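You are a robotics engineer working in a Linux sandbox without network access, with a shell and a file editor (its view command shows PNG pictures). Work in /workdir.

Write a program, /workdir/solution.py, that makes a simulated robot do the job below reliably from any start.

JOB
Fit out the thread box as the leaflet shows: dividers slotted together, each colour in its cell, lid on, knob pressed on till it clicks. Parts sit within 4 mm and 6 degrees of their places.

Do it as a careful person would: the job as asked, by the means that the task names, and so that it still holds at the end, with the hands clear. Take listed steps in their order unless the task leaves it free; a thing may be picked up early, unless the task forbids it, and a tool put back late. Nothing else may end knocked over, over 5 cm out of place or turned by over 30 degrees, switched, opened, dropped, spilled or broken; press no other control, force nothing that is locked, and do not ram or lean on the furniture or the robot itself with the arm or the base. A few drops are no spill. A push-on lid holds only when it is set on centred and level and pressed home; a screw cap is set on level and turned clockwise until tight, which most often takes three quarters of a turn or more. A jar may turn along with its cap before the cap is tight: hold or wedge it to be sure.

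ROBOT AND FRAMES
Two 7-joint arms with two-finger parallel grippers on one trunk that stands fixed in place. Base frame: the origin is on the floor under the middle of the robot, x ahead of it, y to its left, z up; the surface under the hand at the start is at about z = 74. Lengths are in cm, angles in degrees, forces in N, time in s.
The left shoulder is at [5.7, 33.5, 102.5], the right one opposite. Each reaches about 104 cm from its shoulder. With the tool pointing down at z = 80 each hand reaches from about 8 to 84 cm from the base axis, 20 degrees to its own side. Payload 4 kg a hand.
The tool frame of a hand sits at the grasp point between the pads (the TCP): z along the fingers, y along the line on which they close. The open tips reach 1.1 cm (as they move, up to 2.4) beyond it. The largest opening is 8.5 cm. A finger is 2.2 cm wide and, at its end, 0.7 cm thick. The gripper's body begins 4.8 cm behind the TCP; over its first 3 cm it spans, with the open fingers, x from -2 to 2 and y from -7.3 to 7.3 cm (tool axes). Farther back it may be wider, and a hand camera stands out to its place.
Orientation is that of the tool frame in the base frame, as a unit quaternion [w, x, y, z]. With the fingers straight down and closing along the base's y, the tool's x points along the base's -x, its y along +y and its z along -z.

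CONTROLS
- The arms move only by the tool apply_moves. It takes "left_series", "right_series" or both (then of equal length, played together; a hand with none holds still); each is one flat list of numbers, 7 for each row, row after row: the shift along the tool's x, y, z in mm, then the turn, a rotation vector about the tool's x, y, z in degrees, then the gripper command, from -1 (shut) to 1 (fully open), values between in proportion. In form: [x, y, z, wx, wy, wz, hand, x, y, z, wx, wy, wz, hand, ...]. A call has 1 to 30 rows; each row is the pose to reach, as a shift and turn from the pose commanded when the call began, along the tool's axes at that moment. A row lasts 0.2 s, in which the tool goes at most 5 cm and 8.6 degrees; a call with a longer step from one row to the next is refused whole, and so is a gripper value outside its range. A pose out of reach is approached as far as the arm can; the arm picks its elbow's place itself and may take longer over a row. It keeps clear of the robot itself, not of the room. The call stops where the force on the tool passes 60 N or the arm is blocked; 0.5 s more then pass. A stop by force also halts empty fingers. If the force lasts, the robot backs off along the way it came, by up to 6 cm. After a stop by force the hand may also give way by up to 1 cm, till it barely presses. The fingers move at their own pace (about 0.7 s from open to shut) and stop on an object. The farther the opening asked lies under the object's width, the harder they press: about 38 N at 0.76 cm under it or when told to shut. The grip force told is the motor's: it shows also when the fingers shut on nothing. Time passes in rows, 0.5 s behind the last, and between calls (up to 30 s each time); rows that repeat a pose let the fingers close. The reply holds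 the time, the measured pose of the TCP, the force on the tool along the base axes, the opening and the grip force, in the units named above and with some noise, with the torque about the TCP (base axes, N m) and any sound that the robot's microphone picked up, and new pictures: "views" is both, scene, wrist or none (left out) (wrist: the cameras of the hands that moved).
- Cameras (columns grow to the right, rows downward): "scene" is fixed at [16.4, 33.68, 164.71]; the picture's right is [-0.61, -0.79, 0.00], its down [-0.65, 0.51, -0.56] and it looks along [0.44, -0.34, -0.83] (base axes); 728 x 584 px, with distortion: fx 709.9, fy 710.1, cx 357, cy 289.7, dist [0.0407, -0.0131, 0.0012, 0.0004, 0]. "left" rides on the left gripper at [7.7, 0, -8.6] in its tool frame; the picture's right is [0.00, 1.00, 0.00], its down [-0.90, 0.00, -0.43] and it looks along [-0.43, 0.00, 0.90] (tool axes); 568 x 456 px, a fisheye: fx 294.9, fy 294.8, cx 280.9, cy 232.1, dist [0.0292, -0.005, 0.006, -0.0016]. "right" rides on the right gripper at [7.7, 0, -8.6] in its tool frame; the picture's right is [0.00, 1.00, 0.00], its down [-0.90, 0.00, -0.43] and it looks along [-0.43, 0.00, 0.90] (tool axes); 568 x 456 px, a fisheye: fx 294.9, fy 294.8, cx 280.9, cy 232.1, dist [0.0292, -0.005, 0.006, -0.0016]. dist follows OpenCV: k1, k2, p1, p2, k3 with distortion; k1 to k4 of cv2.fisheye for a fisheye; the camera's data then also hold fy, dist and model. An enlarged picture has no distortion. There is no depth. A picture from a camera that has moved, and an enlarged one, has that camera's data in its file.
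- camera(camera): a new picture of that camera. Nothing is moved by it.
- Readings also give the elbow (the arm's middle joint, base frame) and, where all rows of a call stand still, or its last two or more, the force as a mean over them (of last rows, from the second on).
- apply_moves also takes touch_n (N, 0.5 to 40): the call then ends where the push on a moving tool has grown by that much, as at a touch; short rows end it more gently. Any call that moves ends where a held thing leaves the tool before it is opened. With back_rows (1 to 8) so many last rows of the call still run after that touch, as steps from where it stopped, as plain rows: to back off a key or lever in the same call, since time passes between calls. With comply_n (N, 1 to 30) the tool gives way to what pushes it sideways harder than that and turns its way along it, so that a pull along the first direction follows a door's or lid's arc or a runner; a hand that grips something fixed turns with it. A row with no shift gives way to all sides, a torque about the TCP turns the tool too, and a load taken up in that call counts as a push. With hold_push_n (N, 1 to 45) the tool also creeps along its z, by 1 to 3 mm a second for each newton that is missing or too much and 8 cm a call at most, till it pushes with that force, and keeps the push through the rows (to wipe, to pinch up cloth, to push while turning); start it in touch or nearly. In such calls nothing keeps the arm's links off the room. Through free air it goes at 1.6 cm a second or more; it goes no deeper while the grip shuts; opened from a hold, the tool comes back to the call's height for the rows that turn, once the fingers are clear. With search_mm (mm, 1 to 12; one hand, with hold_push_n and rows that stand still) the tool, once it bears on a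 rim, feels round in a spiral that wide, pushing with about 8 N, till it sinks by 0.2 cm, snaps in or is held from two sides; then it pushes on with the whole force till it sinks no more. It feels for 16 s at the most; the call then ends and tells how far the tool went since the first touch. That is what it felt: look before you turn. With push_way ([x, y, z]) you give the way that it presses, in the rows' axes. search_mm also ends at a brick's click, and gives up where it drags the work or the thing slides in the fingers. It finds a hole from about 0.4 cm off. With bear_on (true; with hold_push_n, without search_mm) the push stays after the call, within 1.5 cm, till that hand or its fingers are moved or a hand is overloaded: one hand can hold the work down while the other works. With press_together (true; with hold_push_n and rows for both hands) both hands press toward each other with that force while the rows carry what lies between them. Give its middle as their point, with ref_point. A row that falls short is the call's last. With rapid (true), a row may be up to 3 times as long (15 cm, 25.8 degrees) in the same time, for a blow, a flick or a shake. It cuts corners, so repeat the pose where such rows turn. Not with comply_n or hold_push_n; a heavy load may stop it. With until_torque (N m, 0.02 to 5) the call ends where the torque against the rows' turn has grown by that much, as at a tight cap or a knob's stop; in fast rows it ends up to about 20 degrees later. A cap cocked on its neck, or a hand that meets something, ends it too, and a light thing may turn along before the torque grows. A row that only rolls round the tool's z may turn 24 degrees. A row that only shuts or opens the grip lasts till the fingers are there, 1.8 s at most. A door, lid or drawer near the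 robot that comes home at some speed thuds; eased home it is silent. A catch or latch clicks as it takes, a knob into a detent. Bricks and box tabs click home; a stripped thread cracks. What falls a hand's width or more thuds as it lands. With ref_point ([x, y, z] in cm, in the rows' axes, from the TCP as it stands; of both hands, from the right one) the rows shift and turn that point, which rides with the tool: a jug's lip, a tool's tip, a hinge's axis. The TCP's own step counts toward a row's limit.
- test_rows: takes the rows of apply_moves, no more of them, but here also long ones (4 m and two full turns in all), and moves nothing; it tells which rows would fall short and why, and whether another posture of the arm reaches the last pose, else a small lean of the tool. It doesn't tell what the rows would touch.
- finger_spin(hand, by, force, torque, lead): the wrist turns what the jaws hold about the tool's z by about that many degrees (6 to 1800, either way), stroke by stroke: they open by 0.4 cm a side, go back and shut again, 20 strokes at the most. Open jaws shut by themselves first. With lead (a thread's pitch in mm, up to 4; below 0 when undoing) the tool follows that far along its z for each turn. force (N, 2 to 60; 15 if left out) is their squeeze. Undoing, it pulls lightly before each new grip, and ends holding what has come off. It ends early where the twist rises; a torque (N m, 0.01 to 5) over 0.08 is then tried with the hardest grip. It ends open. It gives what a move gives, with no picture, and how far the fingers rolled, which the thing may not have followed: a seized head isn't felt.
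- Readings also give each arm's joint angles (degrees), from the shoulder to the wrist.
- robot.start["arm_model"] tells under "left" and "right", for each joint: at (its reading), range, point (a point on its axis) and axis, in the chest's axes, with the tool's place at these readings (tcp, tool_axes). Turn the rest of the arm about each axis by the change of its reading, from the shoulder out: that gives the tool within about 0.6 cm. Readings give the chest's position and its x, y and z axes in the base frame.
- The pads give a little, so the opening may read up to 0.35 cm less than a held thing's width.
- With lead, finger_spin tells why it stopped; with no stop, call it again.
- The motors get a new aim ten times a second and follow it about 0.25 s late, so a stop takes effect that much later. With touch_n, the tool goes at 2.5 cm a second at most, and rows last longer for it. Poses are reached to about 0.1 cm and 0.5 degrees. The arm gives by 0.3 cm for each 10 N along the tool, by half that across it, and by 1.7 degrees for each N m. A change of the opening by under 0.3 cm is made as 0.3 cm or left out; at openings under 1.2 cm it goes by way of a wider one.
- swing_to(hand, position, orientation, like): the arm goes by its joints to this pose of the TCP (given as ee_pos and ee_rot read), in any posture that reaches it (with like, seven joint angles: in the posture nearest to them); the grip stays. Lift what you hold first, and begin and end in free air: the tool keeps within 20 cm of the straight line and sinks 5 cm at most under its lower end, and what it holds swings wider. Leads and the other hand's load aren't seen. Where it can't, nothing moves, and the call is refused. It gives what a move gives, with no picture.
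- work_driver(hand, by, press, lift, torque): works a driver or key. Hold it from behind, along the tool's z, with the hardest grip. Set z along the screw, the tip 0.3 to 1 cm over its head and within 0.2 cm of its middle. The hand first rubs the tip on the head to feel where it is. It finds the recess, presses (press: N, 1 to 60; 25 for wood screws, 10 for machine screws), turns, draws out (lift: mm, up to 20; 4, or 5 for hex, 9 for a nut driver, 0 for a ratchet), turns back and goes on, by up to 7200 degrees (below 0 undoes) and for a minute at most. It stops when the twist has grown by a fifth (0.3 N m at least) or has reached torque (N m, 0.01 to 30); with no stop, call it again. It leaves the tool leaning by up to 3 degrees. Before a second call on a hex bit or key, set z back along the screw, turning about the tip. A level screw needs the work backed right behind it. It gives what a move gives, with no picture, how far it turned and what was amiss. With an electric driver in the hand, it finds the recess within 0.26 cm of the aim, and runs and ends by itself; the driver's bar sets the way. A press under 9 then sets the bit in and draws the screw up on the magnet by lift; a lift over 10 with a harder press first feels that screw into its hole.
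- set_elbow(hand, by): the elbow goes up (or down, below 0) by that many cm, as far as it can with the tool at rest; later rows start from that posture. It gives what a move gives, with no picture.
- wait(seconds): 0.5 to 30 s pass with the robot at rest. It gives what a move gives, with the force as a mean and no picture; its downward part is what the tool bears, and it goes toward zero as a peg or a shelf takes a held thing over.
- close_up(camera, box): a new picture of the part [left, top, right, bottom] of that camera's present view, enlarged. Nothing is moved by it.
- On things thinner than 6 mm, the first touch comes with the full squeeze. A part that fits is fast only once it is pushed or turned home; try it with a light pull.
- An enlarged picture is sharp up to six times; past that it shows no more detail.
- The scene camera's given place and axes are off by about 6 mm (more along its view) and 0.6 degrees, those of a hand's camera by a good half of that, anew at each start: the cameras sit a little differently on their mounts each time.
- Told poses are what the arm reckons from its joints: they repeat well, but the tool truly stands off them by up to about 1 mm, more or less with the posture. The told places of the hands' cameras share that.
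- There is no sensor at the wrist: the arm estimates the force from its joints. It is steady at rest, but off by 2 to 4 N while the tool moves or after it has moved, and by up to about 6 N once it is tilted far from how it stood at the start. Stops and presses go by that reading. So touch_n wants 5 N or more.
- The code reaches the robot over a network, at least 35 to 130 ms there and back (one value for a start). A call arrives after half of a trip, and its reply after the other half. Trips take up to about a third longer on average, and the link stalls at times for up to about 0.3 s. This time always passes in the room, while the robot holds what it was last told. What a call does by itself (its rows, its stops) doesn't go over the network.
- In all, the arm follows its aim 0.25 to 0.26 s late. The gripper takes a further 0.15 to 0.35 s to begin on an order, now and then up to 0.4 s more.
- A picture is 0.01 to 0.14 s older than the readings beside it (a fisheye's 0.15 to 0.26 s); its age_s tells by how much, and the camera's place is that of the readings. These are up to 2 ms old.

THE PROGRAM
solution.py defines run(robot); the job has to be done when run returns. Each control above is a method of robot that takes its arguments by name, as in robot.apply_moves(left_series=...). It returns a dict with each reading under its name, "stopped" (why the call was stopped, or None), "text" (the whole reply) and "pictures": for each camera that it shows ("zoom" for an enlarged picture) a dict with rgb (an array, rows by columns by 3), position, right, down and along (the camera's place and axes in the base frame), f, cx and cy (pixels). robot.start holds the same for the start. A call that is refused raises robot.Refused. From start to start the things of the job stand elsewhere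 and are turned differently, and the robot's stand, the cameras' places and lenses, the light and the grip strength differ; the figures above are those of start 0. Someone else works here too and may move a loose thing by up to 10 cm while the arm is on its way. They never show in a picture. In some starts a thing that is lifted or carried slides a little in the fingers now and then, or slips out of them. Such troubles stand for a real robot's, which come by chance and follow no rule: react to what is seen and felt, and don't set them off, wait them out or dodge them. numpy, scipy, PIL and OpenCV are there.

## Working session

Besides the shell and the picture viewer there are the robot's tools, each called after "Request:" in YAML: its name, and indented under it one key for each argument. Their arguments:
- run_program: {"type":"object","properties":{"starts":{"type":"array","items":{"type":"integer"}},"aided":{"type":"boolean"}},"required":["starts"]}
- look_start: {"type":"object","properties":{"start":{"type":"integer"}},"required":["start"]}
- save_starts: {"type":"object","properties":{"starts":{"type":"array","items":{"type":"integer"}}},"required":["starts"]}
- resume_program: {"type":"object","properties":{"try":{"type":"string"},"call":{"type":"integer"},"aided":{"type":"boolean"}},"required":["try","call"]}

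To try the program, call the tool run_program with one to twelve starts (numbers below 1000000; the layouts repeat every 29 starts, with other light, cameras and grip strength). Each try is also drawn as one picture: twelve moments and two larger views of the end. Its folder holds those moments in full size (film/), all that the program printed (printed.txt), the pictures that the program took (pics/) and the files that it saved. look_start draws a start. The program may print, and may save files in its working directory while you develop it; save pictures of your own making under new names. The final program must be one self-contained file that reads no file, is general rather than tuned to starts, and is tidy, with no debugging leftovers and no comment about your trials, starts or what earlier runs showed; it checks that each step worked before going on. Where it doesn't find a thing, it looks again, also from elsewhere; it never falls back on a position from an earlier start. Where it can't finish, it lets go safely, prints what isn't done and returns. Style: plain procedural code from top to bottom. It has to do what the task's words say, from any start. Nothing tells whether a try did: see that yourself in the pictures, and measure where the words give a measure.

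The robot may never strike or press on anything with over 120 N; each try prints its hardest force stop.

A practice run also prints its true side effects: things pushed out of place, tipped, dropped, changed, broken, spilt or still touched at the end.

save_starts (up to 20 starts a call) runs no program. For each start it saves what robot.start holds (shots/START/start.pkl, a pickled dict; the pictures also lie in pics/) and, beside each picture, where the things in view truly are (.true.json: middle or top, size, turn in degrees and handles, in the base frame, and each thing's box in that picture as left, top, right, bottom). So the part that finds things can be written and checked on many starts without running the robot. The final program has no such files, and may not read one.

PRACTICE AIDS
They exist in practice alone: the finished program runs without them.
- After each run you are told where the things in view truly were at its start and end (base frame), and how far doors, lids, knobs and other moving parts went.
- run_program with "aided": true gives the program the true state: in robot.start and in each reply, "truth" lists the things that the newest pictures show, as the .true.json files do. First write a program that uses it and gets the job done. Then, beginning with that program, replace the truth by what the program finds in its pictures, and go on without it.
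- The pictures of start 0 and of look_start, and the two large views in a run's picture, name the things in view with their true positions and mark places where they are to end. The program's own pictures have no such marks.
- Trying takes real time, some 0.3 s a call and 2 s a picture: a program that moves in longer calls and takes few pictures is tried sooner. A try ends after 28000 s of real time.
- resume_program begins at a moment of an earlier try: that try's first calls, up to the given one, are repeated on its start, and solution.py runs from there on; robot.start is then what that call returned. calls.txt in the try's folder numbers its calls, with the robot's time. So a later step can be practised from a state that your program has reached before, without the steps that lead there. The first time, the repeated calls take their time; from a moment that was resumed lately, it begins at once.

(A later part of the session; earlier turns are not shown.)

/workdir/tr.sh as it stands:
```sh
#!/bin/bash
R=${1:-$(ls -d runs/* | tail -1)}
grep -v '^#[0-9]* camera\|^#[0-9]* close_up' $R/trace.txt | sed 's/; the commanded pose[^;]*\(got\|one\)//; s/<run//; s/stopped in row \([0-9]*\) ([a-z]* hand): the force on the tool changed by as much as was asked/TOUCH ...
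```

Request:
run_program:
  starts: [408,409,425,427,416,417,418,419,420,431,432,433]
  aided: true

```text
start 408: the program ran to its end; ended at 950 s after 455 calls; force stops 0; side effects: none; picture: runs/042_start408/film.png
truly, at the start (base frame, cm): thread box middle [72.1, 5.7, 76.8], turned -94.0 degrees; slotted divider middle [74.9, 33.2, 76.4], turned -90.0 degrees; slotted divider middle [78.7, 33.2, 76.4], turned -90.0 degrees; slotted divider middle [82.5, 33.2, 76.4], turned -90.0 degrees; slotted divider middle [86.3, 33.2, 76.4], turned -90.0 degrees; red reel middle [60.7, 34.4, 77.5], turned -134.0 degrees; orange reel middle [68.3, 43.2, 77.5], turned -90.0 degrees; yellow reel middle [58.8, 41.9, 77.5], turned -155.0 degrees; green reel middle [64.5, -14.3, 77.5], turned -114.0 degrees; blue reel middle [63.5, 22.9, 77.5], turned 135.0 degrees; purple reel middle [59.0, -42.2, 75.7], turned 175.0 degrees; pink reel middle [68.3, 29.9, 77.5], turned -90.0 degrees; white reel middle [52.3, 26.6, 75.7], turned 96.0 degrees; black reel middle [68.3, 36.6, 77.5], turned -90.0 degrees; window lid middle [75.0, -32.5, 78.2], turned 81.0 degrees; lid knob middle [59.3, -13.7, 75.7], turned -27.0 degrees
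truly, at the end (base frame, cm): 
The thread box is fitted out.

start 409: the program ran to its end; ended at 793 s after 398 calls; force stops 0; side effects: none; picture: runs/042_start409/film.png
truly, at the start (base frame, cm): thread box middle [70.9, 9.5, 76.8], turned 169.0 degrees; slotted divider middle [74.9, 38.2, 76.4], turned -90.0 degrees; slotted divider middle [78.7, 38.2, 76.4], turned -90.0 degrees; slotted divider middle [82.5, 38.2, 76.4], turned -90.0 degrees; slotted divider middle [86.3, 38.2, 76.4], turned -90.0 degrees; red reel middle [60.8, 41.6, 77.5], turned -90.0 degrees; orange reel middle [66.5, 49.0, 77.5], turned 35.0 degrees; yellow reel middle [59.2, 50.1, 77.5], turned -117.0 degrees; green reel middle [59.5, -34.1, 76.9], turned -112.0 degrees; blue reel middle [68.2, 26.0, 77.5], turned -52.0 degrees; purple reel middle [48.8, -30.1, 75.7], turned -88.0 degrees; pink reel middle [69.9, 38.5, 77.5], turned 171.0 degrees; white reel middle [62.1, 34.5, 77.5], turned -74.0 degrees; black reel middle [61.9, 25.9, 77.5], turned 84.0 degrees; window lid middle [74.5, -26.9, 78.2], turned -96.0 degrees; lid knob middle [60.5, -23.8, 75.7], turned 26.0 degrees
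truly, at the end (base frame, cm): thread box middle [70.3, 9.1, 76.8], turned 170.0 degrees; slotted divider middle [69.7, 6.5, 77.8], turned -10.0 degrees; slotted divider middle [70.7, 11.8, 77.8], turned -10.0 degrees; slotted divider middle [67.6, 9.6, 77.8], turned -101.0 degrees; slotted divider middle [72.8, 8.8, 77.8], turned 80.0 degrees; red reel middle [74.6, 2.8, 78.9], turned -85.0 degrees; orange reel middle [69.3, 3.8, 78.9], turned 39.0 degrees; yellow reel middle [63.8, 4.7, 78.9], turned -113.0 degrees; green reel middle [75.6, 8.1, 78.9], turned -32.0 degrees; blue reel middle [70.2, 9.0, 78.9], turned -47.0 degrees; purple reel middle [64.9, 10.1, 78.9], turned -148.0 degrees; pink reel middle [76.5, 13.4, 78.9], turned 176.0 degrees; white reel middle [71.2, 14.4, 78.9], turned -69.0 degrees; black reel middle [65.9, 15.4, 78.9], turned 89.0 degrees; window lid middle [70.2, 9.2, 79.6], turned -100.0 degrees; lid knob middle [70.2, 9.2, 83.6], turned 16.0 degrees
The thread box is fitted out.

start 425: the program ran to its end; ended at 1103 s after 494 calls; force stops 0; side effects: none; picture: runs/042_start425/film.png
truly, at the start (base frame, cm): thread box middle [72.0, -6.3, 76.8], turned -87.0 degrees; slotted divider middle [74.9, 23.2, 76.4], turned -90.0 degrees; slotted divider middle [78.7, 23.2, 76.4], turned -90.0 degrees; slotted divider middle [82.5, 23.2, 76.4], turned -90.0 degrees; slotted divider middle [86.3, 23.2, 76.4], turned -90.0 degrees; red reel middle [58.6, 26.3, 77.5], turned -44.0 degrees; orange reel middle [67.9, 28.6, 77.5], turned -127.0 degrees; yellow reel middle [69.7, 18.9, 77.5], turned 59.0 degrees; green reel middle [60.3, -37.3, 77.5], turned -109.0 degrees; blue reel middle [61.7, 11.7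, 77.5], turned 156.0 degrees; purple reel middle [62.4, -22.9, 77.5], turned 160.0 degrees; pink reel middle [62.3, 18.4, 77.5], turned -57.0 degrees; white reel middle [52.3, 20.0, 75.7], turned -90.0 degrees; black reel middle [68.3, 12.7, 77.5], turned -107.0 degrees; window lid middle [77.7, -40.6, 78.2], turned 178.0 degrees; lid knob middle [61.9, -46.3, 75.7], turned 177.0 degrees
truly, at the end (base frame, cm): 
Setback: no hand can get at the white.
Setback: the white is no longer where it was.
The thread box is fitted out.

start 427: the program ran to its end; ended at 1515 s after 655 calls; force stops 0; side effects: none; picture: runs/042_start427/film.png
truly, at the start (base frame, cm): thread box middle [66.0, -8.1, 76.8], turned 96.0 degrees; slotted divider middle [74.9, 23.2, 76.4], turned -90.0 degrees; slotted divider middle [78.7, 23.2, 76.4], turned -90.0 degrees; slotted divider middle [82.5, 23.2, 76.4], turned -90.0 degrees; slotted divider middle [86.3, 23.2, 76.4], turned -90.0 degrees; red reel middle [60.8, 26.6, 77.5], turned -90.0 degrees; orange reel middle [52.4, 17.5, 75.7], turned 90.0 degrees; yellow reel middle [60.8, 33.2, 77.5], turned -90.0 degrees; green reel middle [59.2, -47.8, 77.5], turned 163.0 degrees; blue reel middle [67.9, 6.2, 75.7], turned 175.0 degrees; purple reel middle [61.6, -27.0, 77.5], turned 93.0 degrees; pink reel middle [69.3, 19.2, 77.5], turned -75.0 degrees; white reel middle [62.3, 9.9, 77.5], turned -156.0 degrees; black reel middle [68.3, 26.6, 77.5], turned -90.0 degrees; window lid middle [78.2, -43.7, 78.2], turned -43.0 degrees; lid knob middle [60.6, -37.1, 75.7], turned 46.0 degrees
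truly, at the end (base frame, cm): 
Setback: the first lower divider slipped out of the fingers.
Setback: the fingers met something at the second lower divider.
Setback: the first upper divider slipped out of the fingers.
The thread box is fitted out.

start 416: the program ran to its end; ended at 857 s after 415 calls; force stops 0; side effects: none; picture: runs/042_start416/film.png
truly, at the start (base frame, cm): thread box middle [66.2, 3.7, 76.8], turned -169.0 degrees; slotted divider middle [64.9, 33.2, 76.4], turned -90.0 degrees; slotted divider middle [68.7, 33.2, 76.4], turned -90.0 degrees; slotted divider middle [72.5, 33.2, 76.4], turned -90.0 degrees; slotted divider middle [76.3, 33.2, 76.4], turned -90.0 degrees; red reel middle [50.8, 42.4, 77.5], turned 0.0 degrees; orange reel middle [48.3, 22.0, 77.5], turned -77.0 degrees; yellow reel middle [59.1, 45.0, 77.5], turned -170.0 degrees; green reel middle [56.2, -16.3, 77.5], turned -139.0 degrees; blue reel middle [55.6, 19.9, 77.5], turned -162.0 degrees; purple reel middle [41.2, -34.9, 76.9], turned 157.0 degrees; pink reel middle [59.3, 27.3, 77.5], turned 148.0 degrees; white reel middle [51.9, 33.9, 77.5], turned -22.0 degrees; black reel middle [58.3, 36.5, 77.5], turned -90.0 degrees; window lid middle [72.8, -28.3, 78.2], turned -178.0 degrees; lid knob middle [50.2, -24.0, 75.7], turned 151.0 degrees
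truly, at the end (base frame, cm): 
Setback: the purple is no longer where it was.
The thread box is fitted out.

start 417: the program ran to its end; ended at 1130 s after 514 calls; force stops 0; side effects: none; picture: runs/042_start417/film.png
truly, at the start (base frame, cm): thread box middle [65.5, 6.6, 76.8], turned -93.0 degrees; slotted divider middle [69.9, 33.2, 76.4], turned -90.0 degrees; slotted divider middle [73.7, 33.2, 76.4], turned -90.0 degrees; slotted divider middle [77.5, 33.2, 76.4], turned -90.0 degrees; slotted divider middle [81.3, 33.2, 76.4], turned -90.0 degrees; red reel middle [55.8, 36.5, 77.5], turned -90.0 degrees; orange reel middle [63.6, 39.8, 77.5], turned 42.0 degrees; yellow reel middle [55.8, 43.2, 77.5], turned -90.0 degrees; green reel middle [56.3, -34.0, 77.5], turned -76.0 degrees; blue reel middle [64.3, 20.3, 77.5], turned -59.0 degrees; purple reel middle [57.4, -10.5, 77.5], turned 104.0 degrees; pink reel middle [57.1, 29.1, 77.5], turned 28.0 degrees; white reel middle [54.3, 22.8, 77.5], turned -98.0 degrees; black reel middle [64.2, 33.7, 77.5], turned 108.0 degrees; window lid middle [73.3, -25.6, 78.2], turned -96.0 degrees; lid knob middle [54.3, -21.9, 75.7], turned 91.0 degrees
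truly, at the end (base frame, cm): 
Setback: the first lower divider slipped out of the fingers.
Setback: the purple slipped out of the fingers.
The thread box is fitted out.

start 418: the program ran to its end; ended at 749 s after 374 calls; force stops 0; side effects: none; picture: runs/042_start418/film.png
truly, at the start (base frame, cm): thread box middle [64.7, -7.5, 76.8], turned -91.0 degrees; slotted divider middle [69.9, 23.2, 76.4], turned -90.0 degrees; slotted divider middle [73.7, 23.2, 76.4], turned -90.0 degrees; slotted divider middle [77.5, 23.2, 76.4], turned -90.0 degrees; slotted divider middle [81.3, 23.2, 76.4], turned -90.0 degrees; red reel middle [54.4, 27.8, 77.5], turned -8.0 degrees; orange reel middle [63.3, 33.2, 77.5], turned -90.0 degrees; yellow reel middle [55.0, 33.9, 77.5], turned 138.0 degrees; green reel middle [59.7, -34.6, 77.5], turned 175.0 degrees; blue reel middle [64.9, 17.9, 77.5], turned -112.0 degrees; purple reel middle [54.3, -23.7, 77.5], turned 164.0 degrees; pink reel middle [64.2, 6.0, 76.9], turned 20.0 degrees; white reel middle [52.9, 12.3, 77.5], turned 75.0 degrees; black reel middle [55.3, 21.6, 77.5], turned 106.0 degrees; window lid middle [73.1, -34.2, 78.2], turned -91.0 degrees; lid knob middle [48.9, -49.6, 75.1], turned 161.0 degrees
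truly, at the end (base frame, cm): 
The thread box is fitted out.

start 419: the program ran to its end; ended at 789 s after 392 calls; force stops 0; side effects: none; picture: runs/042_start419/film.png
truly, at the start (base frame, cm): thread box middle [61.2, 9.3, 76.8], turned 102.0 degrees; slotted divider middle [64.9, 38.2, 76.4], turned -90.0 degrees; slotted divider middle [68.7, 38.2, 76.4], turned -90.0 degrees; slotted divider middle [72.5, 38.2, 76.4], turned -90.0 degrees; slotted divider middle [76.3, 38.2, 76.4], turned -90.0 degrees; red reel middle [50.8, 41.5, 77.5], turned -90.0 degrees; orange reel middle [59.8, 49.8, 77.5], turned -177.0 degrees; yellow reel middle [50.8, 48.2, 77.5], turned -90.0 degrees; green reel middle [51.5, -31.3, 77.5], turned 90.0 degrees; blue reel middle [58.3, 28.2, 77.5], turned -90.0 degrees; purple reel middle [49.7, -8.0, 77.5], turned -109.0 degrees; pink reel middle [52.1, 28.5, 77.5], turned 53.0 degrees; white reel middle [50.8, 34.9, 77.5], turned -90.0 degrees; black reel middle [60.0, 42.0, 77.5], turned 175.0 degrees; window lid middle [72.5, -24.9, 78.1], turned -80.0 degrees; lid knob middle [55.4, -15.5, 75.7], turned -21.0 degrees
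truly, at the end (base frame, cm): thread box middle [60.4, 9.7, 76.8], turned 102.0 degrees; slotted divider middle [57.7, 9.1, 77.8], turned -78.0 degrees; slotted divider middle [63.0, 10.3, 77.8], turned -78.0 degrees; slotted divider middle [59.8, 12.3, 77.8], turned -167.0 degrees; slotted divider middle [60.9, 7.1, 77.8], turned -167.0 degrees; red reel middle [56.3, 3.4, 78.9], turned -93.0 degrees; orange reel middle [55.2, 8.5, 78.9], turned -180.0 degrees; yellow reel middle [54.1, 13.8, 78.9], turned -93.0 degrees; green reel middle [61.5, 4.4, 78.9], turned 88.0 degrees; blue reel middle [60.4, 9.8, 78.9], turned -96.0 degrees; purple reel middle [59.2, 15.0, 78.9], turned -127.0 degrees; pink reel middle [66.8, 5.5, 78.9], turned 50.0 degrees; white reel middle [65.7, 10.8, 78.9], turned -93.0 degrees; black reel middle [64.6, 16.1, 78.9], turned 172.0 degrees; window lid middle [60.4, 9.7, 79.6], turned -78.0 degrees; lid knob middle [60.4, 9.7, 83.6], turned -24.0 degrees
The thread box is fitted out.

start 420: the program ran to its end; ended at 771 s after 395 calls; force stops 0; side effects: none; picture: runs/042_start420/film.png
truly, at the start (base frame, cm): thread box middle [68.5, -5.4, 76.8], turned 80.0 degrees; slotted divider middle [69.9, 23.2, 76.4], turned -90.0 degrees; slotted divider middle [73.7, 23.2, 76.4], turned -90.0 degrees; slotted divider middle [77.5, 23.2, 76.4], turned -90.0 degrees; slotted divider middle [81.3, 23.2, 76.4], turned -90.0 degrees; red reel middle [46.8, 24.5, 75.7], turned -95.0 degrees; orange reel middle [62.3, 33.4, 77.5], turned -53.0 degrees; yellow reel middle [55.8, 33.2, 77.5], turned -90.0 degrees; green reel middle [60.6, -46.1, 77.5], turned 36.0 degrees; blue reel middle [62.1, 10.5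, 77.5], turned 129.0 degrees; purple reel middle [55.7, -27.5, 77.5], turned -60.0 degrees; pink reel middle [63.3, 19.9, 77.5], turned -90.0 degrees; white reel middle [55.6, 15.7, 77.5], turned 41.0 degrees; black reel middle [63.3, 26.5, 77.5], turned -90.0 degrees; window lid middle [74.6, -42.3, 78.2], turned -86.0 degrees; lid knob middle [55.1, -42.9, 75.7], turned -176.0 degrees
truly, at the end (base frame, cm): thread box middle [68.1, -4.9, 76.8], turned 79.0 degrees; slotted divider middle [65.4, -4.4, 77.8], turned -101.0 degrees; slotted divider middle [70.7, -5.4, 77.8], turned -101.0 degrees; slotted divider middle [68.6, -2.2, 77.8], turned -9.0 degrees; slotted divider middle [67.5, -7.6, 77.8], turned -10.0 degrees; red reel middle [61.6, -9.1, 78.9], turned 144.0 degrees; orange reel middle [62.8, -3.9, 78.9], turned -49.0 degrees; yellow reel middle [63.8, 1.5, 78.9], turned -86.0 degrees; green reel middle [67.1, -10.0, 78.9], turned 41.0 degrees; blue reel middle [68.1, -4.9, 78.9], turned 133.0 degrees; purple reel middle [69.1, 0.5, 78.9], turned -68.0 degrees; pink reel middle [72.5, -11.2, 78.9], turned -56.0 degrees; white reel middle [73.3, -5.9, 78.9], turned 60.0 degrees; black reel middle [74.4, -0.5, 78.9], turned -85.0 degrees; window lid middle [68.1, -4.8, 79.6], turned -101.0 degrees; lid knob middle [68.1, -4.8, 83.6], turned -174.0 degrees
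The thread box is fitted out.

start 431: the program ran to its end; ended at 1039 s after 486 calls; force stops 0; side effects: none; picture: runs/042_start431/film.png
truly, at the start (base frame, cm): thread box middle [58.8, 1.4, 76.8], turned 172.0 degrees; slotted divider middle [64.9, 28.2, 76.4], turned -90.0 degrees; slotted divider middle [68.7, 28.2, 76.4], turned -90.0 degrees; slotted divider middle [72.5, 28.2, 76.4], turned -90.0 degrees; slotted divider middle [76.3, 28.2, 76.4], turned -90.0 degrees; red reel middle [50.8, 31.5, 77.5], turned -90.0 degrees; orange reel middle [54.8, 38.1, 77.5], turned 147.0 degrees; yellow reel middle [57.7, 16.1, 77.5], turned -149.0 degrees; green reel middle [52.3, -18.8, 77.5], turned -98.0 degrees; blue reel middle [48.4, 18.1, 77.5], turned 32.0 degrees; purple reel middle [48.8, -40.2, 77.5], turned 24.0 degrees; pink reel middle [59.9, 22.1, 77.5], turned -66.0 degrees; white reel middle [50.8, 24.9, 77.5], turned -90.0 degrees; black reel middle [42.9, 37.2, 75.7], turned 92.0 degrees; window lid middle [72.5, -34.8, 78.2], turned -112.0 degrees; lid knob middle [51.9, -29.2, 75.7], turned -80.0 degrees
truly, at the end (base frame, cm): thread box middle [57.8, 0.4, 76.8], turned 173.0 degrees; slotted divider middle [57.5, -2.3, 77.8], turned -7.0 degrees; slotted divider middle [58.0, 3.1, 77.8], turned -7.0 degrees; slotted divider middle [55.1, 0.8, 77.8], turned -96.0 degrees; slotted divider middle [60.4, 0.1, 77.8], turned -96.0 degrees; red reel middle [62.7, -5.4, 78.9], turned -96.0 degrees; orange reel middle [57.1, -5.1, 78.9], turned 141.0 degrees; yellow reel middle [51.7, -4.4, 78.9], turned -157.0 degrees; green reel middle [63.2, -0.2, 78.9], turned -104.0 degrees; blue reel middle [57.6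, 0.3, 78.9], turned 25.0 degrees; purple reel middle [52.5, 1.1, 78.9], turned 17.0 degrees; pink reel middle [63.7, 5.0, 78.9], turned -73.0 degrees; white reel middle [58.4, 5.8, 78.9], turned -85.0 degrees; black reel middle [53.1, 6.3, 78.9], turned -69.0 degrees; window lid middle [57.7, 0.6, 79.6], turned -96.0 degrees; lid knob middle [57.7, 0.6, 83.6], turned -86.0 degrees
Setback: the white is no longer where it was.
Setback: the black is no longer where it was.
The thread box is fitted out.

start 432: the program ran to its end; ended at 871 s after 434 calls; force stops 0; side effects: none; picture: runs/042_start432/film.png
truly, at the start (base frame, cm): thread box middle [63.7, 4.9, 76.8], turned -1.0 degrees; slotted divider middle [64.9, 33.2, 76.4], turned -90.0 degrees; slotted divider middle [68.7, 33.2, 76.4], turned -90.0 degrees; slotted divider middle [72.5, 33.2, 76.4], turned -90.0 degrees; slotted divider middle [76.3, 33.2, 76.4], turned -90.0 degrees; red reel middle [43.3, 32.7, 75.7], turned 89.0 degrees; orange reel middle [58.3, 43.2, 77.5], turned -90.0 degrees; yellow reel middle [49.6, 38.7, 77.5], turned -6.0 degrees; green reel middle [49.8, -15.3, 77.5], turned 165.0 degrees; blue reel middle [58.3, 23.2, 77.5], turned -90.0 degrees; purple reel middle [50.8, -35.0, 77.5], turned 16.0 degrees; pink reel middle [56.4, 30.3, 77.5], turned -23.0 degrees; white reel middle [48.0, 25.8, 77.5], turned 89.0 degrees; black reel middle [58.3, 36.5, 77.5], turned -90.0 degrees; window lid middle [71.6, -30.5, 78.2], turned 102.0 degrees; lid knob middle [55.4, -26.0, 75.7], turned -133.0 degrees
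truly, at the end (base frame, cm): 
The thread box is fitted out.

start 433: the program ran to its end; ended at 1131 s after 526 calls; force stops 0; side effects: none; picture: runs/042_start433/film.png
truly, at the start (base frame, cm): thread box middle [61.2, 0.9, 76.8], turned -179.0 degrees; slotted divider middle [64.9, 28.2, 76.4], turned -90.0 degrees; slotted divider middle [68.7, 28.2, 76.4], turned -90.0 degrees; slotted divider middle [72.5, 28.2, 76.4], turned -90.0 degrees; slotted divider middle [76.3, 28.2, 76.4], turned -90.0 degrees; red reel middle [42.3, 31.2, 75.7], turned -93.0 degrees; orange reel middle [58.3, 38.2, 77.5], turned -90.0 degrees; yellow reel middle [48.8, 38.3, 77.5], turned -17.0 degrees; green reel middle [42.4, -40.1, 75.7], turned -90.0 degrees; blue reel middle [58.2, 14.9, 77.5], turned -164.0 degrees; purple reel middle [49.5, -17.1, 77.5], turned -179.0 degrees; pink reel middle [57.0, 23.2, 77.5], turned -91.0 degrees; white reel middle [49.7, 19.1, 77.5], turned -7.0 degrees; black reel middle [58.2, 29.7, 77.5], turned 111.0 degrees; window lid middle [68.1, -28.1, 78.2], turned -90.0 degrees; lid knob middle [54.7, -47.0, 75.1], turned -151.0 degrees
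truly, at the end (base frame, cm): thread box middle [61.1, 1.0, 76.8], turned -179.0 degrees; slotted divider middle [61.2, -1.7, 77.8], turned -179.0 degrees; slotted divider middle [61.1, 3.7, 77.8], turned -179.0 degrees; slotted divider middle [58.5, 0.9, 77.8], turned -89.0 degrees; slotted divider middle [63.9, 1.0, 77.8], turned -90.0 degrees; red reel middle [66.7, -4.3, 78.9], turned 154.0 degrees; orange reel middle [61.2, -4.5, 78.9], turned -86.0 degrees; yellow reel middle [55.8, -4.5, 78.9], turned -17.0 degrees; green reel middle [66.6, 1.0, 78.9], turned 165.0 degrees; blue reel middle [61.1, 1.0, 78.9], turned -163.0 degrees; purple reel middle [55.8, 0.9, 78.9], turned -179.0 degrees; pink reel middle [66.4, 6.4, 78.9], turned -90.0 degrees; white reel middle [61.0, 6.4, 78.9], turned -6.0 degrees; black reel middle [55.5, 6.2, 78.9], turned 112.0 degrees; window lid middle [61.3, 0.9, 79.6], turned -89.0 degrees; lid knob middle [61.3, 0.9, 83.6], turned 139.0 degrees
Setback: the orange is no longer where it was.
The thread box is fitted out.
```

```bash
cd /workdir && cat tv.sh; for r in 425 427 431 416 433; do echo == $r; grep -nE -B4 '^SETBACK' runs/042_start$r/trace.txt | grep -vE '^[0-9]+-#' | cut -c1-200; done; grep -E "^(PLAN|INSPECT).*white|PLAN none" runs/042_start425/trace.txt | cut -c1-200
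```

```text
#!/bin/bash
./tr.sh $1 | grep -v 'travel<survey\|travel<park\|travel<look_from\|steer\|travel<watch\|open_wide\|rise<travel' | sed -E 's/ q\[[^]]*\] e-?[0-9]*//; s/ d\[[^]]*\]\[[^]]*\]//; s/ divider//g; s/ +/ /g' | cut -c1-190
== 425
341-INSPECT 274 white [ 92.14 -15.07  76.72] y-92.3 t94.3 | err[ 39.84 -35.07   1.02] y-90.0 t91 OLD ev0.25
342-PLAN none white
343:SETBACK no hand can get at the white
--
382:SETBACK the white is no longer where it was
== 427
56:SETBACK the first lower divider slipped out of the fingers
--
130-   refit [130] OK ev0.18 moved2.06 second lower divider [80.07 27.93 76.4 ] y90.8 t0.0 | err[-1.73  4.73 -0.  ] y-90.0 t167
134:SETBACK the fingers met something at the second lower divider
--
219:SETBACK the first upper divider slipped out of the fingers
== 431
338-PLAN white left cost 1.1 final True from white [50.85 24.79 77.5 ] y0.0 t0.0 | err[-4.45 -3.01  0.  ] y-78.0 t0
341-   refit [278] FAILED ev0.11 moved0.00 white [50.85 24.79 77.5 ] y0.0 t0.0 | err[-4.45 -3.01  0.  ] y-78.0 t0
342:SETBACK the white is no longer where it was
--
408:SETBACK the black is no longer where it was
== 416
288-   refit [235] FAILED ev-0.00 moved0.00 purple [ 41.2  -34.95  76.9 ] y0.0 t0.0 | err[-1.5   5.55  0.  ] y153.0 t0
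289:SETBACK the purple is no longer where it was
== 433
209-PLAN orange left cost 1.2 final True from orange [58.43 38.22 77.5 ] y-0.0 t0.0 | err[0.13 0.02 0.  ] y-90.0 t0
212-   refit [180] FAILED ev-0.02 moved0.00 orange [58.43 38.22 77.5 ] y-0.0 t0.0 | err[ 2.73 -1.28  0.  ] y-89.0 t0
213:SETBACK the orange is no longer where it was
INSPECT 274 white [ 92.14 -15.07  76.72] y-92.3 t94.3 | err[ 39.84 -35.07   1.02] y-90.0 t91 OLD ev0.25
PLAN none white
INSPECT 317 white none
INSPECT 369 white [52.37 19.98 75.75] y-115.7 t90.0 | err[ 0.07 -0.02  0.05] y-90.0 t91 ev0.37
PLAN white left cost 2.1 final False from white [52.37 19.98 75.75] y-115.7 t90.0 | err[ 0.07 -0.02  0.05] y-90.0 t91
PLAN white left cost 1.8 final True from white [51.95 19.9  76.9 ] y60.2 t0.0 | err[ 0.05 -0.    0.  ] y-138.0 t180
```

```bash
cd /workdir && grep -E -A17 '^STOCK' runs/042_start425/trace.txt | grep -E 'STOCK|white|knob' | cut -c1-170; sed -n '338,470p' runs/042_start425/trace.txt | grep -v '^#' | cut -c1-170 | head -30; echo; ./tv.sh runs/042_start427 | sed -n '18,75p'
```

```text
STOCK [] missing; wall -64.5
     white [ 92.14 -15.07  76.72] y-92.3 t94.3 | err[ 39.84 -35.07   1.02] y-90.0 t91 ev0.25
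     knob [ 61.8  -46.33  75.7 ] y-0.0 t0.0 | err[-0.1  -0.03 -0.  ] y177.0 t0 ev0.45
STOCK [] missing; wall -64.5
     white [66.18 -6.15 76.68] y53.1 t89.7 | err[ 13.88 -26.15   0.98] y-90.0 t91 ev0.28
SETBACK the white is no longer where it was
INSPECT 317 white none
STOCK [] missing; wall -64.5
     white [52.32 19.97 75.75] y77.6 t90.0 | err[ 0.02 -0.03  0.05] y-90.0 t91 ev0.35
INSPECT 369 white [52.37 19.98 75.75] y-115.7 t90.0 | err[ 0.07 -0.02  0.05] y-90.0 t91 ev0.37
PLAN white left cost 2.1 final False from white [52.37 19.98 75.75] y-115.7 t90.0 | err[ 0.07 -0.02  0.05] y-90.0 t91
   refit [382] OK ev0.41 moved0.07 white [52.3  20.   75.75] y-93.4 t90.0 | err[ 0.   -0.    0.05] y-90.0 t91
   refit [384] OK ev0.41 moved0.05 white [52.34 19.95 75.75] y-92.8 t90.0 | err[ 0.04 -0.05  0.05] y-90.0 t91
INSPECT 274 white [ 92.14 -15.07  76.72] y-92.3 t94.3 | err[ 39.84 -35.07   1.02] y-90.0 t91 OLD ev0.25
PLAN none white
SETBACK no hand can get at the white
   confirm True True ev0.44 red [76.51 -0.2  78.9 ] y152.5 t0.0 | err[ 0.01 -0.1  -0.  ] y-27.0 t0
   confirm True True ev0.38 orange [76.75 -5.48 78.9 ] y137.5 t0.0 | err[-0.05 -0.08 -0.  ] y-125.0 t0
   confirm True True ev0.36 yellow [ 76.97 -11.06  78.9 ] y137.5 t0.0 | err[-0.03 -0.06  0.  ] y75.0 t0
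   confirm True True ev0.35 green [71.11 -0.43 78.9 ] y-132.5 t0.0 | err[ 0.01 -0.03 -0.  ] y-106.0 t0
   confirm True True ev0.39 blue [71.41 -5.83 78.9 ] y137.5 t0.0 | err[-0.09 -0.03  0.  ] y158.0 t0
   confirm True True ev0.40 purple [ 71.65 -11.26  78.9 ] y-132.5 t0.0 | err[-0.05 -0.06  0.  ] y163.0 t0
   confirm True True ev0.27 pink [65.71 -0.66 78.9 ] y137.5 t0.0 | err[-0.09 -0.06 -0.  ] y-55.0 t0
STOCK [] missing; wall -64.5
     white [66.18 -6.15 76.68] y53.1 t89.7 | err[ 13.88 -26.15   0.98] y-90.0 t91 ev0.28
STEP at 317
SETBACK the white is no longer where it was
INSPECT 317 white none
   confirm True True ev0.41 red [76.55 -0.18 78.9 ] y152.5 t0.0 | err[ 0.05 -0.08  0.  ] y-27.0 t0
   confirm True True ev0.39 orange [76.86 -5.45 78.9 ] y137.5 t0.0 | err[ 0.06 -0.05  0.  ] y-125.0 t0
   confirm True True ev0.38 yellow [ 77.02 -11.03  78.9 ] y137.5 t0.0 | err[ 0.02 -0.03  0.  ] y75.0 t0
   confirm True True ev0.35 green [71.15 -0.39 78.9 ] y-132.5 t0.0 | err[0.05 0.01 0.  ] y-106.0 t0
   confirm True True ev0.36 blue [71.48 -5.8  78.9 ] y137.5 t0.0 | err[-0.02  0.    0.  ] y158.0 t0
   confirm True True ev0.38 purple [ 71.7  -11.23  78.9 ] y-132.5 t0.0 | err[ 0.   -0.03  0.  ] y163.0 t0
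   confirm True True ev0.31 pink [65.76 -0.63 78.9 ] y137.5 t0.0 | err[-0.04 -0.03  0.  ] y-55.0 t0
STOCK [] missing; wall -64.5
     white [52.32 19.97 75.75] y77.6 t90.0 | err[ 0.02 -0.03  0.05] y-90.0 t91 ev0.35
STEP at 369
INSPECT 369 white [52.37 19.98 75.75] y-115.7 t90.0 | err[ 0.07 -0.02  0.05] y-90.0 t91 ev0.37
PLAN white left cost 2.1 final False from white [52.37 19.98 75.75] y-115.7 t90.0 | err[ 0.07 -0.02  0.05] y-90.0 t91
   refit [382] OK ev0.41 moved0.07 white [52.3  20.   75.75] y-93.4 t90.0 | err[ 0.   -0.    0.05] y-90.0 t91
   refit [384] OK ev0.41 moved0.05 white [52.34 19.95 75.75] y-92.8 t90.0 | err[ 0.04 -0.05  0.05] y-90.0 t91
STEP at 388

 second upper [86.34 23.16 76.41] y-90.0 t180.0 | err[ 0.04 -0.04 0.01] y-90.0 t180 ev0.36
 knob [ 60.53 -37.13 75.71] y0.0 t0.0 | err[-0.07 -0.03 0.01] y46.0 t0 ev0.39
STEP at 28
 label []
 label [-0.01]
STEP at 32
PLAN first lower left cost 1.1 final True from first lower [74.94 23.19 76.4 ] y90.0 t0.0 | err[ 0.04 -0.01 -0. ] y-90.0 t0 OLD
#35 t123 set_opening<take l n4 p[51.41, 11.28, 100.41] y120p-30r-0 F[0.4, 0.2, 1.8] g2.24/0 
#37 t133 travel<close_in l n30 p[62.96, 21.05, 88.15] y-51p14r4 F[-1.5, -1.8, 1.6] g2.24/0 
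#38 t135 travel<close_in l n9 p[65.6, 23.35, 85.23] y-90p10r-4 F[-0.6, -3.4, 2.5] g2.24/0 
 refit [39] OK ev0.34 moved0.12 first lower [74.84 23.25 76.4 ] y90.0 t0.0 | err[-0.06 0.05 -0. ] y-90.0 t0
#40 t136 travel<close_in l n3 p[69.94, 23.36, 85.25] y-90p10r-4 F[0.4, -3.0, 0.8] g2.24/0 
 refit [41] OK ev0.37 moved0.12 first lower [74.95 23.22 76.4 ] y89.5 t0.0 | err[ 0.05 0.02 -0. ] y-90.0 t0
#42 t138 travel<close_in l n3 p[74.69, 23.3, 85.32] y-91p10r-4 F[-0.8, -3.0, 1.7] g2.24/0 
#43 t141 lower<take l n12 {'touch_n': 8} p[74.65, 23.4, 81.14] y-91p10r-4 F[-0.1, -2.0, 1.5] g2.24/0 
#44 t143 lower<take l n6 {'touch_n': 8} p[74.67, 23.35, 79.08] y-91p10r-4 F[0.8, -0.9, 1.7] g2.24/0 
#45 t145 set_opening<take l n4 p[74.66, 23.36, 79.12] y-90p10r-4 F[-0.6, -0.9, 1.2] g0.39/36 
#46 t147 rise<take l n7 p[74.7, 23.29, 86.95] y-90p10r-4 F[0.6, -2.4, -1.2] g0.0/32 stopped in row 7 (left hand): the held thing left the tool 
SETBACK the first lower slipped out of the fingers
STOCK [] missing; wall -64.5
 orange [52.4 17.45 75.75] y89.8 t90.0 | err[-0. -0.05 0.05] y90.0 t90 ev0.35
 blue [67.9 6. 75.75] y175.0 t90.0 | err[ 0. -0.2 0.05] y175.0 t90 ev0.34
 first lower [74.8 23.18 76.22] y90.0 t9.2 | err[-0.1 -0.02 -0.18] y-90.0 t0 ev0.45
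STEP at 88
INSPECT 88 first lower [74.84 23.2 76.05] y90.0 t9.3 | err[-0.06 -0. -0.35] y-90.0 t0 ev0.44
PLAN first lower left cost 2.9 final True from first lower [74.84 23.2 76.05] y90.0 t9.3 | err[-0.06 -0. -0.35] y-90.0 t0
#100 t317 set_opening<take l n4 p[66.21, 5.79, 89.38] y60p45r-0 F[-0.1, -2.6, -0.5] g2.52/0 
#101 t323 travel<close_in l n30 p[65.79, 21.35, 85.64] y-73p5r-0 F[0.7, -2.3, 1.2] g2.52/0 
#102 t325 travel<close_in l n5 p[65.75, 23.37, 85.14] y-90p10r1 F[0.9, -1.0, -0.3] g2.52/0 
 refit [103] OK ev0.40 moved0.09 first lower [74.78 23.15 76.09] y90.2 t10.0 | err[-0.12 -0.05 -0.31] y-90.0 t0
#104 t326 travel<close_in l n3 p[70.26, 23.23, 85.18] y-90p10r2 F[1.0, -1.3, 0.2] g2.52/0 
 refit [105] OK ev0.27 moved0.05 first lower [74.74 23.18 76.08] y90.2 t9.6 | err[-0.16 -0.02 -0.32] y-90.0 t0
#106 t328 travel<close_in l n3 p[74.89, 23.28, 85.2] y-90p10r1 F[0.3, -2.6, 0.7] g2.52/0 
#107 t331 lower<take l n12 {'touch_n': 8} p[74.93, 23.28, 80.93] y-90p9r2 F[1.1, -2.9, 1.8] g2.52/0 
#108 t333 lower<take l n7 {'touch_n': 8} p[74.56, 23.29, 78.69] y-90p9r2 F[1.6, -2.5, 0.6] g2.52/0 
#109 t335 set_opening<take l n4 p[74.57, 23.29, 78.68] y-90p9r1 F[2.5, -2.7, 0.3] g0.39/36 
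#110 t337 rise<take l n8 p[74.56, 23.31, 87.14] y-90p9r1 F[1.6, -3.2, 2.4] g0.39/36 
STEP at 110
#111 t340 travel<put l n12 p[63.32, -8.4, 86.94] y-83p10r0 F[1.1, -2.2, 0.5] g0.39/35 
 refit [112, 113] OK ev0.44 moved0.13 box [65.92 -8.17 76.8 ] y96.4 t0.0 | err[-0.08 -0.07 0. ] y96.0 t0
 hold [112, 113] ev0.22>0.40 before err[ 0.03 -0.05 -0.37] y-83.0 t1 after first lower [63.32 -8.51 84.61] y96.7 t0.9 | err[ 0.02 -0.01 -0.09] y-83.0 t1
#114 t342 lower<thread_in l n6 {'touch_n': 8} p[63.22, -8.07, 85.14] y-84p16r-1 F[1.4, -2.5, 1.4] g0.39/36 
#115 t348 thread_in<set_down l n24 {'touch_n': 14} p[63.17, -7.98, 82.59] y-84p10r-1 F[0.9, -1.4, 0.9] g0.39/36 
#116 t350 lower<thread_in l n8 {'touch_n': 14} p[63.15, -7.98, 80.08] y-84p10r-1 F[1.0, -2.7, 1.1] g0.39/36 
#117 t352 set_opening<put l n4 p[63.12, -8.0, 80.06] y-84p10r-1 F[0.4, -3.2, -0.1] g1.48/0 
#118 t353 press_home<put l n5 p[63.15, -8.05, 83.27] y-84p10r-1 F[1.9, -4.1, 1.3] g1.48/0 
#119 t355 set_opening<press_home l n4 p[63.15, -8.03, 83.25] y-84p10r-1 F[2.0, -4.1, 1.3] g0.0/32 
#120 t357 lower<press_home l n5 {'touch_n': 38} p[63.22, -8.07, 82.09] y-84p10r-1 F[0.9, -1.5, 6.4] g0.0/30 
#121 t358 rise<put l n3 p[63.08, -8.06, 84.8] y-84p10r-1 F[0.3, -1.6, 0.0] g0.0/32 
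 refit [122, 123] OK ev0.43 moved0.31 box [65.76 -7.91 76.8 ] y96.4 t0.0 | err[-0.14 -0.01 0. ] y96.0 t0
 refit [122, 123] OK ev0.28 moved0.26 first lower [63.17 -8.01 77.8 ] y96.3 t0.0 | err[-0.03 0.09 0. ] y-84.0 t0
 confirm True True ev0.29 first lower [63.12 -8.13 77.8 ] y96.3 t0.0 | err[-0.08 -0.03 0. ] y-84.0 t0
STEP at 123
STEP at 123
PLAN second lower left cost 2.3 final True from second lower [78.77 23.21 76.4 ] y89.9 t0.0 | err[ 0.77 0.01 -0. ] y-90.0 t13
#125 t361 rise<take l n1 p[63.13, -8.05, 85.24] y-84p10r-1 F[0.4, -0.6, 0.6] g0.0/32 
#126 t363 set_opening<take l n4 p[63.15, -8.05, 85.23] y-84p10r-1 F[0.4, -0.7, 0.5] g2.6/0 
#127 t366 travel<close_in l n12 p[69.12, 23.55, 85.47] y-90p20r-8 F[1.0, -2.9, 3.0] g2.6/0 
```

```bash
cd /workdir && cat mp.py w14.py w28.py; cat src/d_vision.py | sed -n '1,210p'
```

```text
import sys,glob,cv2,numpy as np
ims=[]
for a in sys.argv[2:]:
    r,ns=a.split(':')
    for n in ns.split(','):
        f=glob.glob(f'runs/{r}/pics/{int(n):03d}_*.png')[0]; im=cv2.resize(cv2.imread(f),(380,305),interpolation=cv2.INTER_AREA); cv2.putText(im,r[-3:]+':'+n,(5,18),0,.6,(0,255,255),2); ims.append(im)
c=int(sys.argv[1]); ims+=[0*ims[0]]*(-len(ims)%c)
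cv2.imwrite('view/a.png',np.vstack([np.hstack(ims[i:i+c]) for i in range(0,len(ims),c)]))
from vt import *
g=load(*ALL); globals().update(g); np.set_printoptions(precision=2,suppress=True,linewidth=200)
class Rb: start=pickle.load(open('shots/27/start.pkl','rb'))
def restore(run,n):
    R=rec_of(run); r=[r for r in R['rec'] if r['n']>=n][0]; state.update(pickle.loads(r['state']),reply=r['reply'],ground=R['ground'],robot=Rb)
if __name__=='__main__':
    restore('023_start172',696); t=state['things']['knob']; print(t['pose'],state['wall'])
    for n,u in state['things'].items(): print(n,place(u),round(tilt_of(u)),end='; ')
    print()
    i,j=np.rint(place(t)[:2]-AREA[0]).astype(int); print((state['ground'][i-20:i+8,j-14:j+25]>TABLE).astype(int))
    hand='right'; width,grips=grips_of(t); cost=pose_costs(hand,t,width)
    G=[(e+cost(T,o),T,p,o,reach_cost(hand,T)) for T,p,o,e in grips]; print(len(G),sum(np.isfinite(x[0]) for x in G),sum(np.isfinite(x[4]) for x in G))
    for c,T,p,o,r in sorted(G,key=lambda x:x[0])[:10]: print(round(c,1),T[:3,3],heading(T[:3,0]),np.degrees(np.arcsin(T[2,0])),r)
    for goals in next_places('knob',hand,False):
        print(len(goals),{tuple(q[:3,3].round(1)) for q in goals}); print(plan_carry(hand,t,goals)['cost'])
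def step(run,n):
    R=rec_of(run); k=max(k for k in R['steps'] if k<=n); r=[r for r in R['rec'] if r['n']<=k][-1]; state.update(pickle.loads(R['steps'][k]),reply=dict(r['reply']),robot=Rb)
    for h in SIDE:
        x,y,z,w=Rotation.from_matrix(parking(h)[:3,:3]).as_quat(); state['reply'].update({h+'_ee_pos':parking(h)[:3,3],h+'_ee_rot':(w,x,y,z)})
from w14 import *
import sys,re,vt
# replay the first look and compare with the truth
for run in sys.argv[1:]:
    try: R=rec_of(run)['rec']
    except Exception: continue
    if R[0]['n']>12: continue
    P=at(g,run,*[r['n'] for r in R[:12]]); state.pop('ground',None); state['robot']=Rb
    if not P[0]['truth']: vt._R.clear(); continue
    first_look(P); s=''; worst=0
    for n in NAMES:
        t=state['things'].get(n)
        if not t: s+=' MISSING '+n; continue
        k=t['kind']; c=carry(t['pose'],(0,0,{'box':2.8,'lid':3.6}.get(k,0)))
        C=[v for p in P for v in p['truth'] if (n+' reel'==v['name'] if k=='reel' else k in v['name'] and not(k=='lid' and 'knob' in v['name']))]
        v=min(C,key=lambda v:np.linalg.norm(c-v['centre'])); d=np.linalg.norm(c-v['centre']); worst=max(worst,d)
        if d>.4 or abs(tilt_of(t)-v['tilt'])>3: s+=f" BAD {n} {c-v['centre']} t{tilt_of(t):.0f}/{v['tilt']}"
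    print(run[4:],int(run[9:])%29,f'{worst:.2f}',[round(float(misfit(n,state['things'][n],P)),2) for n in DIVIDERS if n in state['things']],s,flush=True); vt._R.clear()


# ---------------------------------------------------------------- pictures

def edge_field(rgb):
    """Per pixel, a complex number: twice the direction across the edge there, and how clear that is (0 to 1)."""
    logs = np.log(cv2.GaussianBlur(rgb, (0, 0), 0.8) + 15)
    slope = ((cv2.Sobel(logs, -1, 1, 0) + 1j * cv2.Sobel(logs, -1, 0, 1)) ** 2).sum(-1) / 64
    return slope / (abs(slope) + cv2.GaussianBlur(abs(slope), (0, 0), 2.5) + 0.035 ** 2)


def lens_of(data):
    return dict(focal=np.array([data["f"], data.get("fy", data["f"])]), middle=np.array([data["cx"], data["cy"]]),
                bend=data.get("dist"), size=np.array(data["rgb"].shape[1::-1]))


def picture_from(data, hand):
    """A hand camera's picture, with the camera's pose and what the hands hid when it was taken."""
    rgb = data["rgb"].astype(np.float32)
    told = frame(carry(tool(hand), LENS[:3, 3]), np.stack([data["right"], data["down"], data["along"]], 1))
    hands = placed(finger_solids(gap(hand)), tool(hand)) + placed(hand_solids(gap(OTHER[hand])), tool(OTHER[hand]))
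    return dict(lens_of(data), hand=hand, told=told, camera=told @ state["mount"][hand], hands=hands, rgb=rgb, field=edge_field(rgb))


def eye_of(picture):
    return picture["camera"][:3, 3]


def project(picture, points):
    points = carry(inverse(picture["camera"]), points)
    off = np.linalg.norm(points[..., :2], axis=-1, keepdims=True) + 1e-9
    angle = np.minimum(np.arctan2(off, points[..., 2:]), 1.3)
    bent = np.tan(angle) if picture["bend"] is None else angle * np.polyval([*picture["bend"][::-1], 1], angle ** 2)
    return points[..., :2] * bent / off * picture["focal"] + picture["middle"]


def sample(image, pixels):
    spots = pixels.astype(np.float32).reshape(len(pixels), -1, 2)
    values = cv2.remap(image, spots, None, cv2.INTER_LINEAR, borderMode=cv2.BORDER_REPLICATE)
    return values.reshape(pixels.shape[:-1] + image.shape[2:])


def in_view(picture, points):
    pixels = project(picture, points)
    ahead = unit(points - eye_of(picture)) @ picture["camera"][:3, 2] > 0.52
    return ahead & (pixels > 4).all(-1) & (pixels < picture["size"] - 5).all(-1)


def seen(picture, points, solids=()):
    """Which points the picture shows, given the hands in front of it and these solids."""
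    shown = in_view(picture, points)
    for blockers, margin in ((picture["hands"], 0.2), (solids, -0.04)):
        if len(blockers) and shown.any():
            shown[shown] = ~hidden(blockers, eye_of(picture), points[shown], margin)
    return shown


def seen_edges(picture, thing, others):
    edges = edges_of(thing, eye_of(picture))
    near = [other for other in others if other is not thing and np.linalg.norm(place(other) - place(thing)) < 22]
    return edges[seen(picture, edges[:, :3], solids_of([thing] + near))]


def across(picture, edges):
    """Pixel places of edge samples, and the unit normals of the edges there."""
    pixels = project(picture, edges[..., :3])
    along = unit(project(picture, edges[..., :3] + 0.02 * edges[..., 3:]) - pixels)
    return pixels, np.stack([-along[..., 1], along[..., 0]], -1)


def agreement(picture, pixels, normals):
    """How clearly the picture shows edges with these normals at these pixels (-1 to 1)."""
    column, row = np.moveaxis(np.clip(np.rint(pixels), 0, picture["size"] - 1).astype(int), -1, 0)
    return (picture["field"][row, column] * (normals[..., 0] - 1j * normals[..., 1]) ** 2).real


def best_shift(picture, pixels, normals, reach):
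    """The shift of all these edge samples together, by up to reach pixels, that suits the picture best."""
    steps = np.arange(-round(reach), round(reach) + 1)
    shifts = grid(steps, steps)
    merit = agreement(picture, pixels + shifts[:, None], normals).mean(1)
    return shifts[np.argmax(merit * (1 - 0.15 * (shifts ** 2).sum(1) / (reach + 1) ** 2))]


def nearest_edges(picture, pixels, normals, reach):
    """For each sample: the offset along its normal to the likeliest edge, and how clear that edge is (0 to 1)."""
    offsets = np.arange(-reach - 1.5, reach + 1.6, 0.5)
    spots = pixels[:, None] + offsets[:, None] * normals[:, None]
    along = np.stack([normals[:, 1], -normals[:, 0]], -1)[:, None]
    colours = sum(sample(picture["rgb"], spots + k * along) for k in (-1.5, -0.5, 0.5, 1.5)) / 4
    slope = np.linalg.norm(colours[:, 3:] + colours[:, 2:-1] - colours[:, 1:-2] - colours[:, :-3], axis=-1) / 2
    offsets = offsets[:-3] + 0.75
    contrast = slope / (colours.mean((1, 2))[:, None] + 40)
    peak = (slope[:, 1:-1] >= slope[:, :-2]) & (slope[:, 1:-1] > slope[:, 2:])
    merit = peak * np.sqrt(contrast[:, 1:-1]) * np.exp(-(offsets[1:-1] / reach) ** 2)
    rows, best = np.arange(len(pixels)), merit.argmax(1) + 1
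    before, at, after = slope[rows, best - 1], slope[rows, best], slope[rows, best + 1]
    fine = np.clip(0.25 * (after - before) / (2 * at - before - after + 1e-6), -0.25, 0.25)
    clear = contrast[rows, best] ** 2
    return offsets[best] + fine, peak.any(1) * clear / (clear + 0.06 ** 2)


# ---------------------------------------------------------------- fitting things to pictures
# A thing is a dict: its kind, its pose, and how far that pose may be off ("play": three shifts and
# three turns, along the base's axes or along the thing's "axes").

def place(thing):
    return thing["pose"][:3, 3]


def edge_equations(picture, thing, others, search):
    """Edge points of a thing, how each moves across its edge per cm (pixels), its offset (pixels) and its weight."""
    edges = seen_edges(picture, thing, others)
    if len(edges) < 12:
        return None
    points, (pixels, normals) = edges[:, :3], across(picture, edges)
    scale = picture["focal"][0] / np.linalg.norm(points.mean(0) - eye_of(picture))
    shift = best_shift(picture, pixels, normals, search * scale) if search else np.zeros(2)
    offsets, weights = nearest_edges(picture, pixels + shift, normals, round(np.clip(0.14 * scale, 2, 4)))
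    weights *= 0.2 + np.clip(agreement(picture, pixels + shift + offsets[:, None] * normals, normals), 0, 1)
    slopes = np.stack([((project(picture, points + 0.01 * axis) - pixels) * normals).sum(1) / 0.01 for axis in (X, Y, Z)], 1)
    return points, slopes, offsets + normals @ shift, weights


def levers(points, slopes, origin, axes):
    return np.hstack([slopes @ axes, np.radians(np.cross(points - origin, slopes)) @ axes])


def fit(things, pictures, others=(), searches=(0.5, 0, 0), free=()):
    """Adjust the things' poses, and the cameras of the hands named as free, till edges and pictures agree."""
    first, cameras = [thing["pose"] for thing in things], [picture["camera"] for picture in pictures]
    play = np.concatenate([thing["play"] for thing in things] + [MOUNT_PLAY * (1 if hand in free else 1e-5) for hand in SIDE])
    total, column = np.zeros((len(things) + 2, 6)), dict(zip(SIDE, (-2, -1)))
    for search in searches:
        rows, offsets, weights = [], [], []
        for picture, (i, thing) in itertools.product(pictures, enumerate(things)):
            found = edge_equations(picture, thing, [*things, *others], search)
            if found:
                camera, row = picture["camera"], np.zeros((len(found[0]), *total.shape))
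                row[:, i] = levers(*found[:2], place(thing), thing.get("axes", np.eye(3)))
                row[:, column[picture["hand"]]] = -levers(*found[:2], camera[:3, 3], camera[:3, :3])
                rows.append(row.reshape(len(row), -1) * play)
                offsets.append(found[2])
                weights.append(found[3])
        if not rows:
            return
        rows, offsets, weights = np.vstack(rows), np.concatenate(offsets), np.concatenate(weights)
        step = np.zeros(len(play))
        for width in (8, 3, 1.5, 1) if search else (1.5, 1, 0.7):
            weighed = rows.T * (0.5 * weights / (1 + ((offsets - rows @ step) / width) ** 2))
            step = np.linalg.solve(weighed @ rows + np.eye(len(play)), weighed @ offsets - total.ravel() / play)
        total += (step * play).reshape(-1, 6)
        for thing, pose, change in zip(things, first, total):
            axes = thing.get("axes", np.eye(3))
            thing["pose"] = frame(pose[:3, 3] + axes @ change[:3], turn(axes @ change[3:]) @ pose[:3, :3])
        for picture, camera in zip(pictures, cameras):
            picture["camera"] = nudged(camera, total[column[picture["hand"]]])


def evidence(thing, pictures, others=()):
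    """How well the pictures show the thing's edges where they should be: about 0 for nothing, 0.5 for a clear sight."""
    marks = [agreement(picture, *across(picture, seen_edges(picture, thing, others))) for picture in pictures]
    marks = np.concatenate(marks)
    return marks.sum() / (len(marks) + 20)


def best_fit(thing, pictures, others, searches, free=()):
    """A fitted copy of the thing; a divider is also tried shifted along its length, where little else would draw it."""
    trials = [dict(thing, pose=thing["pose"] @ frame(along * X)) for along in (0, -1.3, 1.3, -2.6, 2.6)]
    trials = trials if thing["kind"] == "divider" else trials[:1]
    for trial in trials:
        fit([trial], pictures, others, searches, free)
    return max(trials, key=lambda trial: evidence(trial, pictures, others) + 0.02 * (trial is trials[0]))


def plane_field(pictures, low, high, z, step):
    """The edges that the pictures agree on in a level plane, as in edge_field; rows run along y, columns along x."""
    xs, ys = (np.arange(a + 1.5 * step, b, 4 * step) for a, b in zip(low, high))
    points = grid(ys, xs, [z])[:, [1, 0, 2]]
    total, count = 0, 0.6
    for picture in pictures:
        steep = np.clip(unit(eye_of(picture) - points)[:, 2] - 0.5, 0, 0.4) / 0.4
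        layers = np.column_stack([project(picture, points), steep * seen(picture, points)])
        layers = cv2.resize(layers.reshape(len(ys), len(xs), 3).astype(np.float32), None, fx=4, fy=4)
        total = total + layers[..., 2] * edge_field(sample(picture["rgb"], layers[..., :2]))
        count = count + layers[..., 2]
    return total / count


def scan(pictures, low, high, z, outline, yaws, step=0.15, blur=1.0):
    """Where a flat outline shows in a level plane: a list of (x, y, yaw), the best first."""
    field = plane_field(pictures, low, high, z, step)
    layers = [cv2.GaussianBlur(part.astype(np.float32), (0, 0), blur) for part in (field.real, field.imag)]
    half = int(np.linalg.norm(outline[:, :2], axis=1).max() / step) + 2
    merits = []
    for yaw in yaws:
        R = turn(Z * yaw)
        (column, row, _), along = np.rint(R @ outline[:, :3].T / step).astype(int) + half, R @ outline[:, 3:].T
        kernel = np.zeros((2 * half + 1,) * 2, np.complex64)
        np.add.at(kernel, (row, column), -(along[0] + 1j * along[1]) ** 2 / len(outline))
        merits.append(sum(cv2.filter2D(layer, -1, np.ascontiguousarray(part), borderType=cv2.BORDER_CONSTANT)
                          for layer, part in zip(layers, (kernel.real, kernel.imag))))
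    merit, which = np.max(merits, 0), np.argmax(merits, 0)
    rows, columns = np.nonzero((merit == cv2.dilate(merit, np.ones((round(2 / step),) * 2))) & (merit > 0.07))
    peaks = sorted(zip(-merit[rows, columns], rows, columns))
    return [(low[0] + column * step, low[1] + row * step, yaws[which[row, column]]) for _, row, column in peaks]
```

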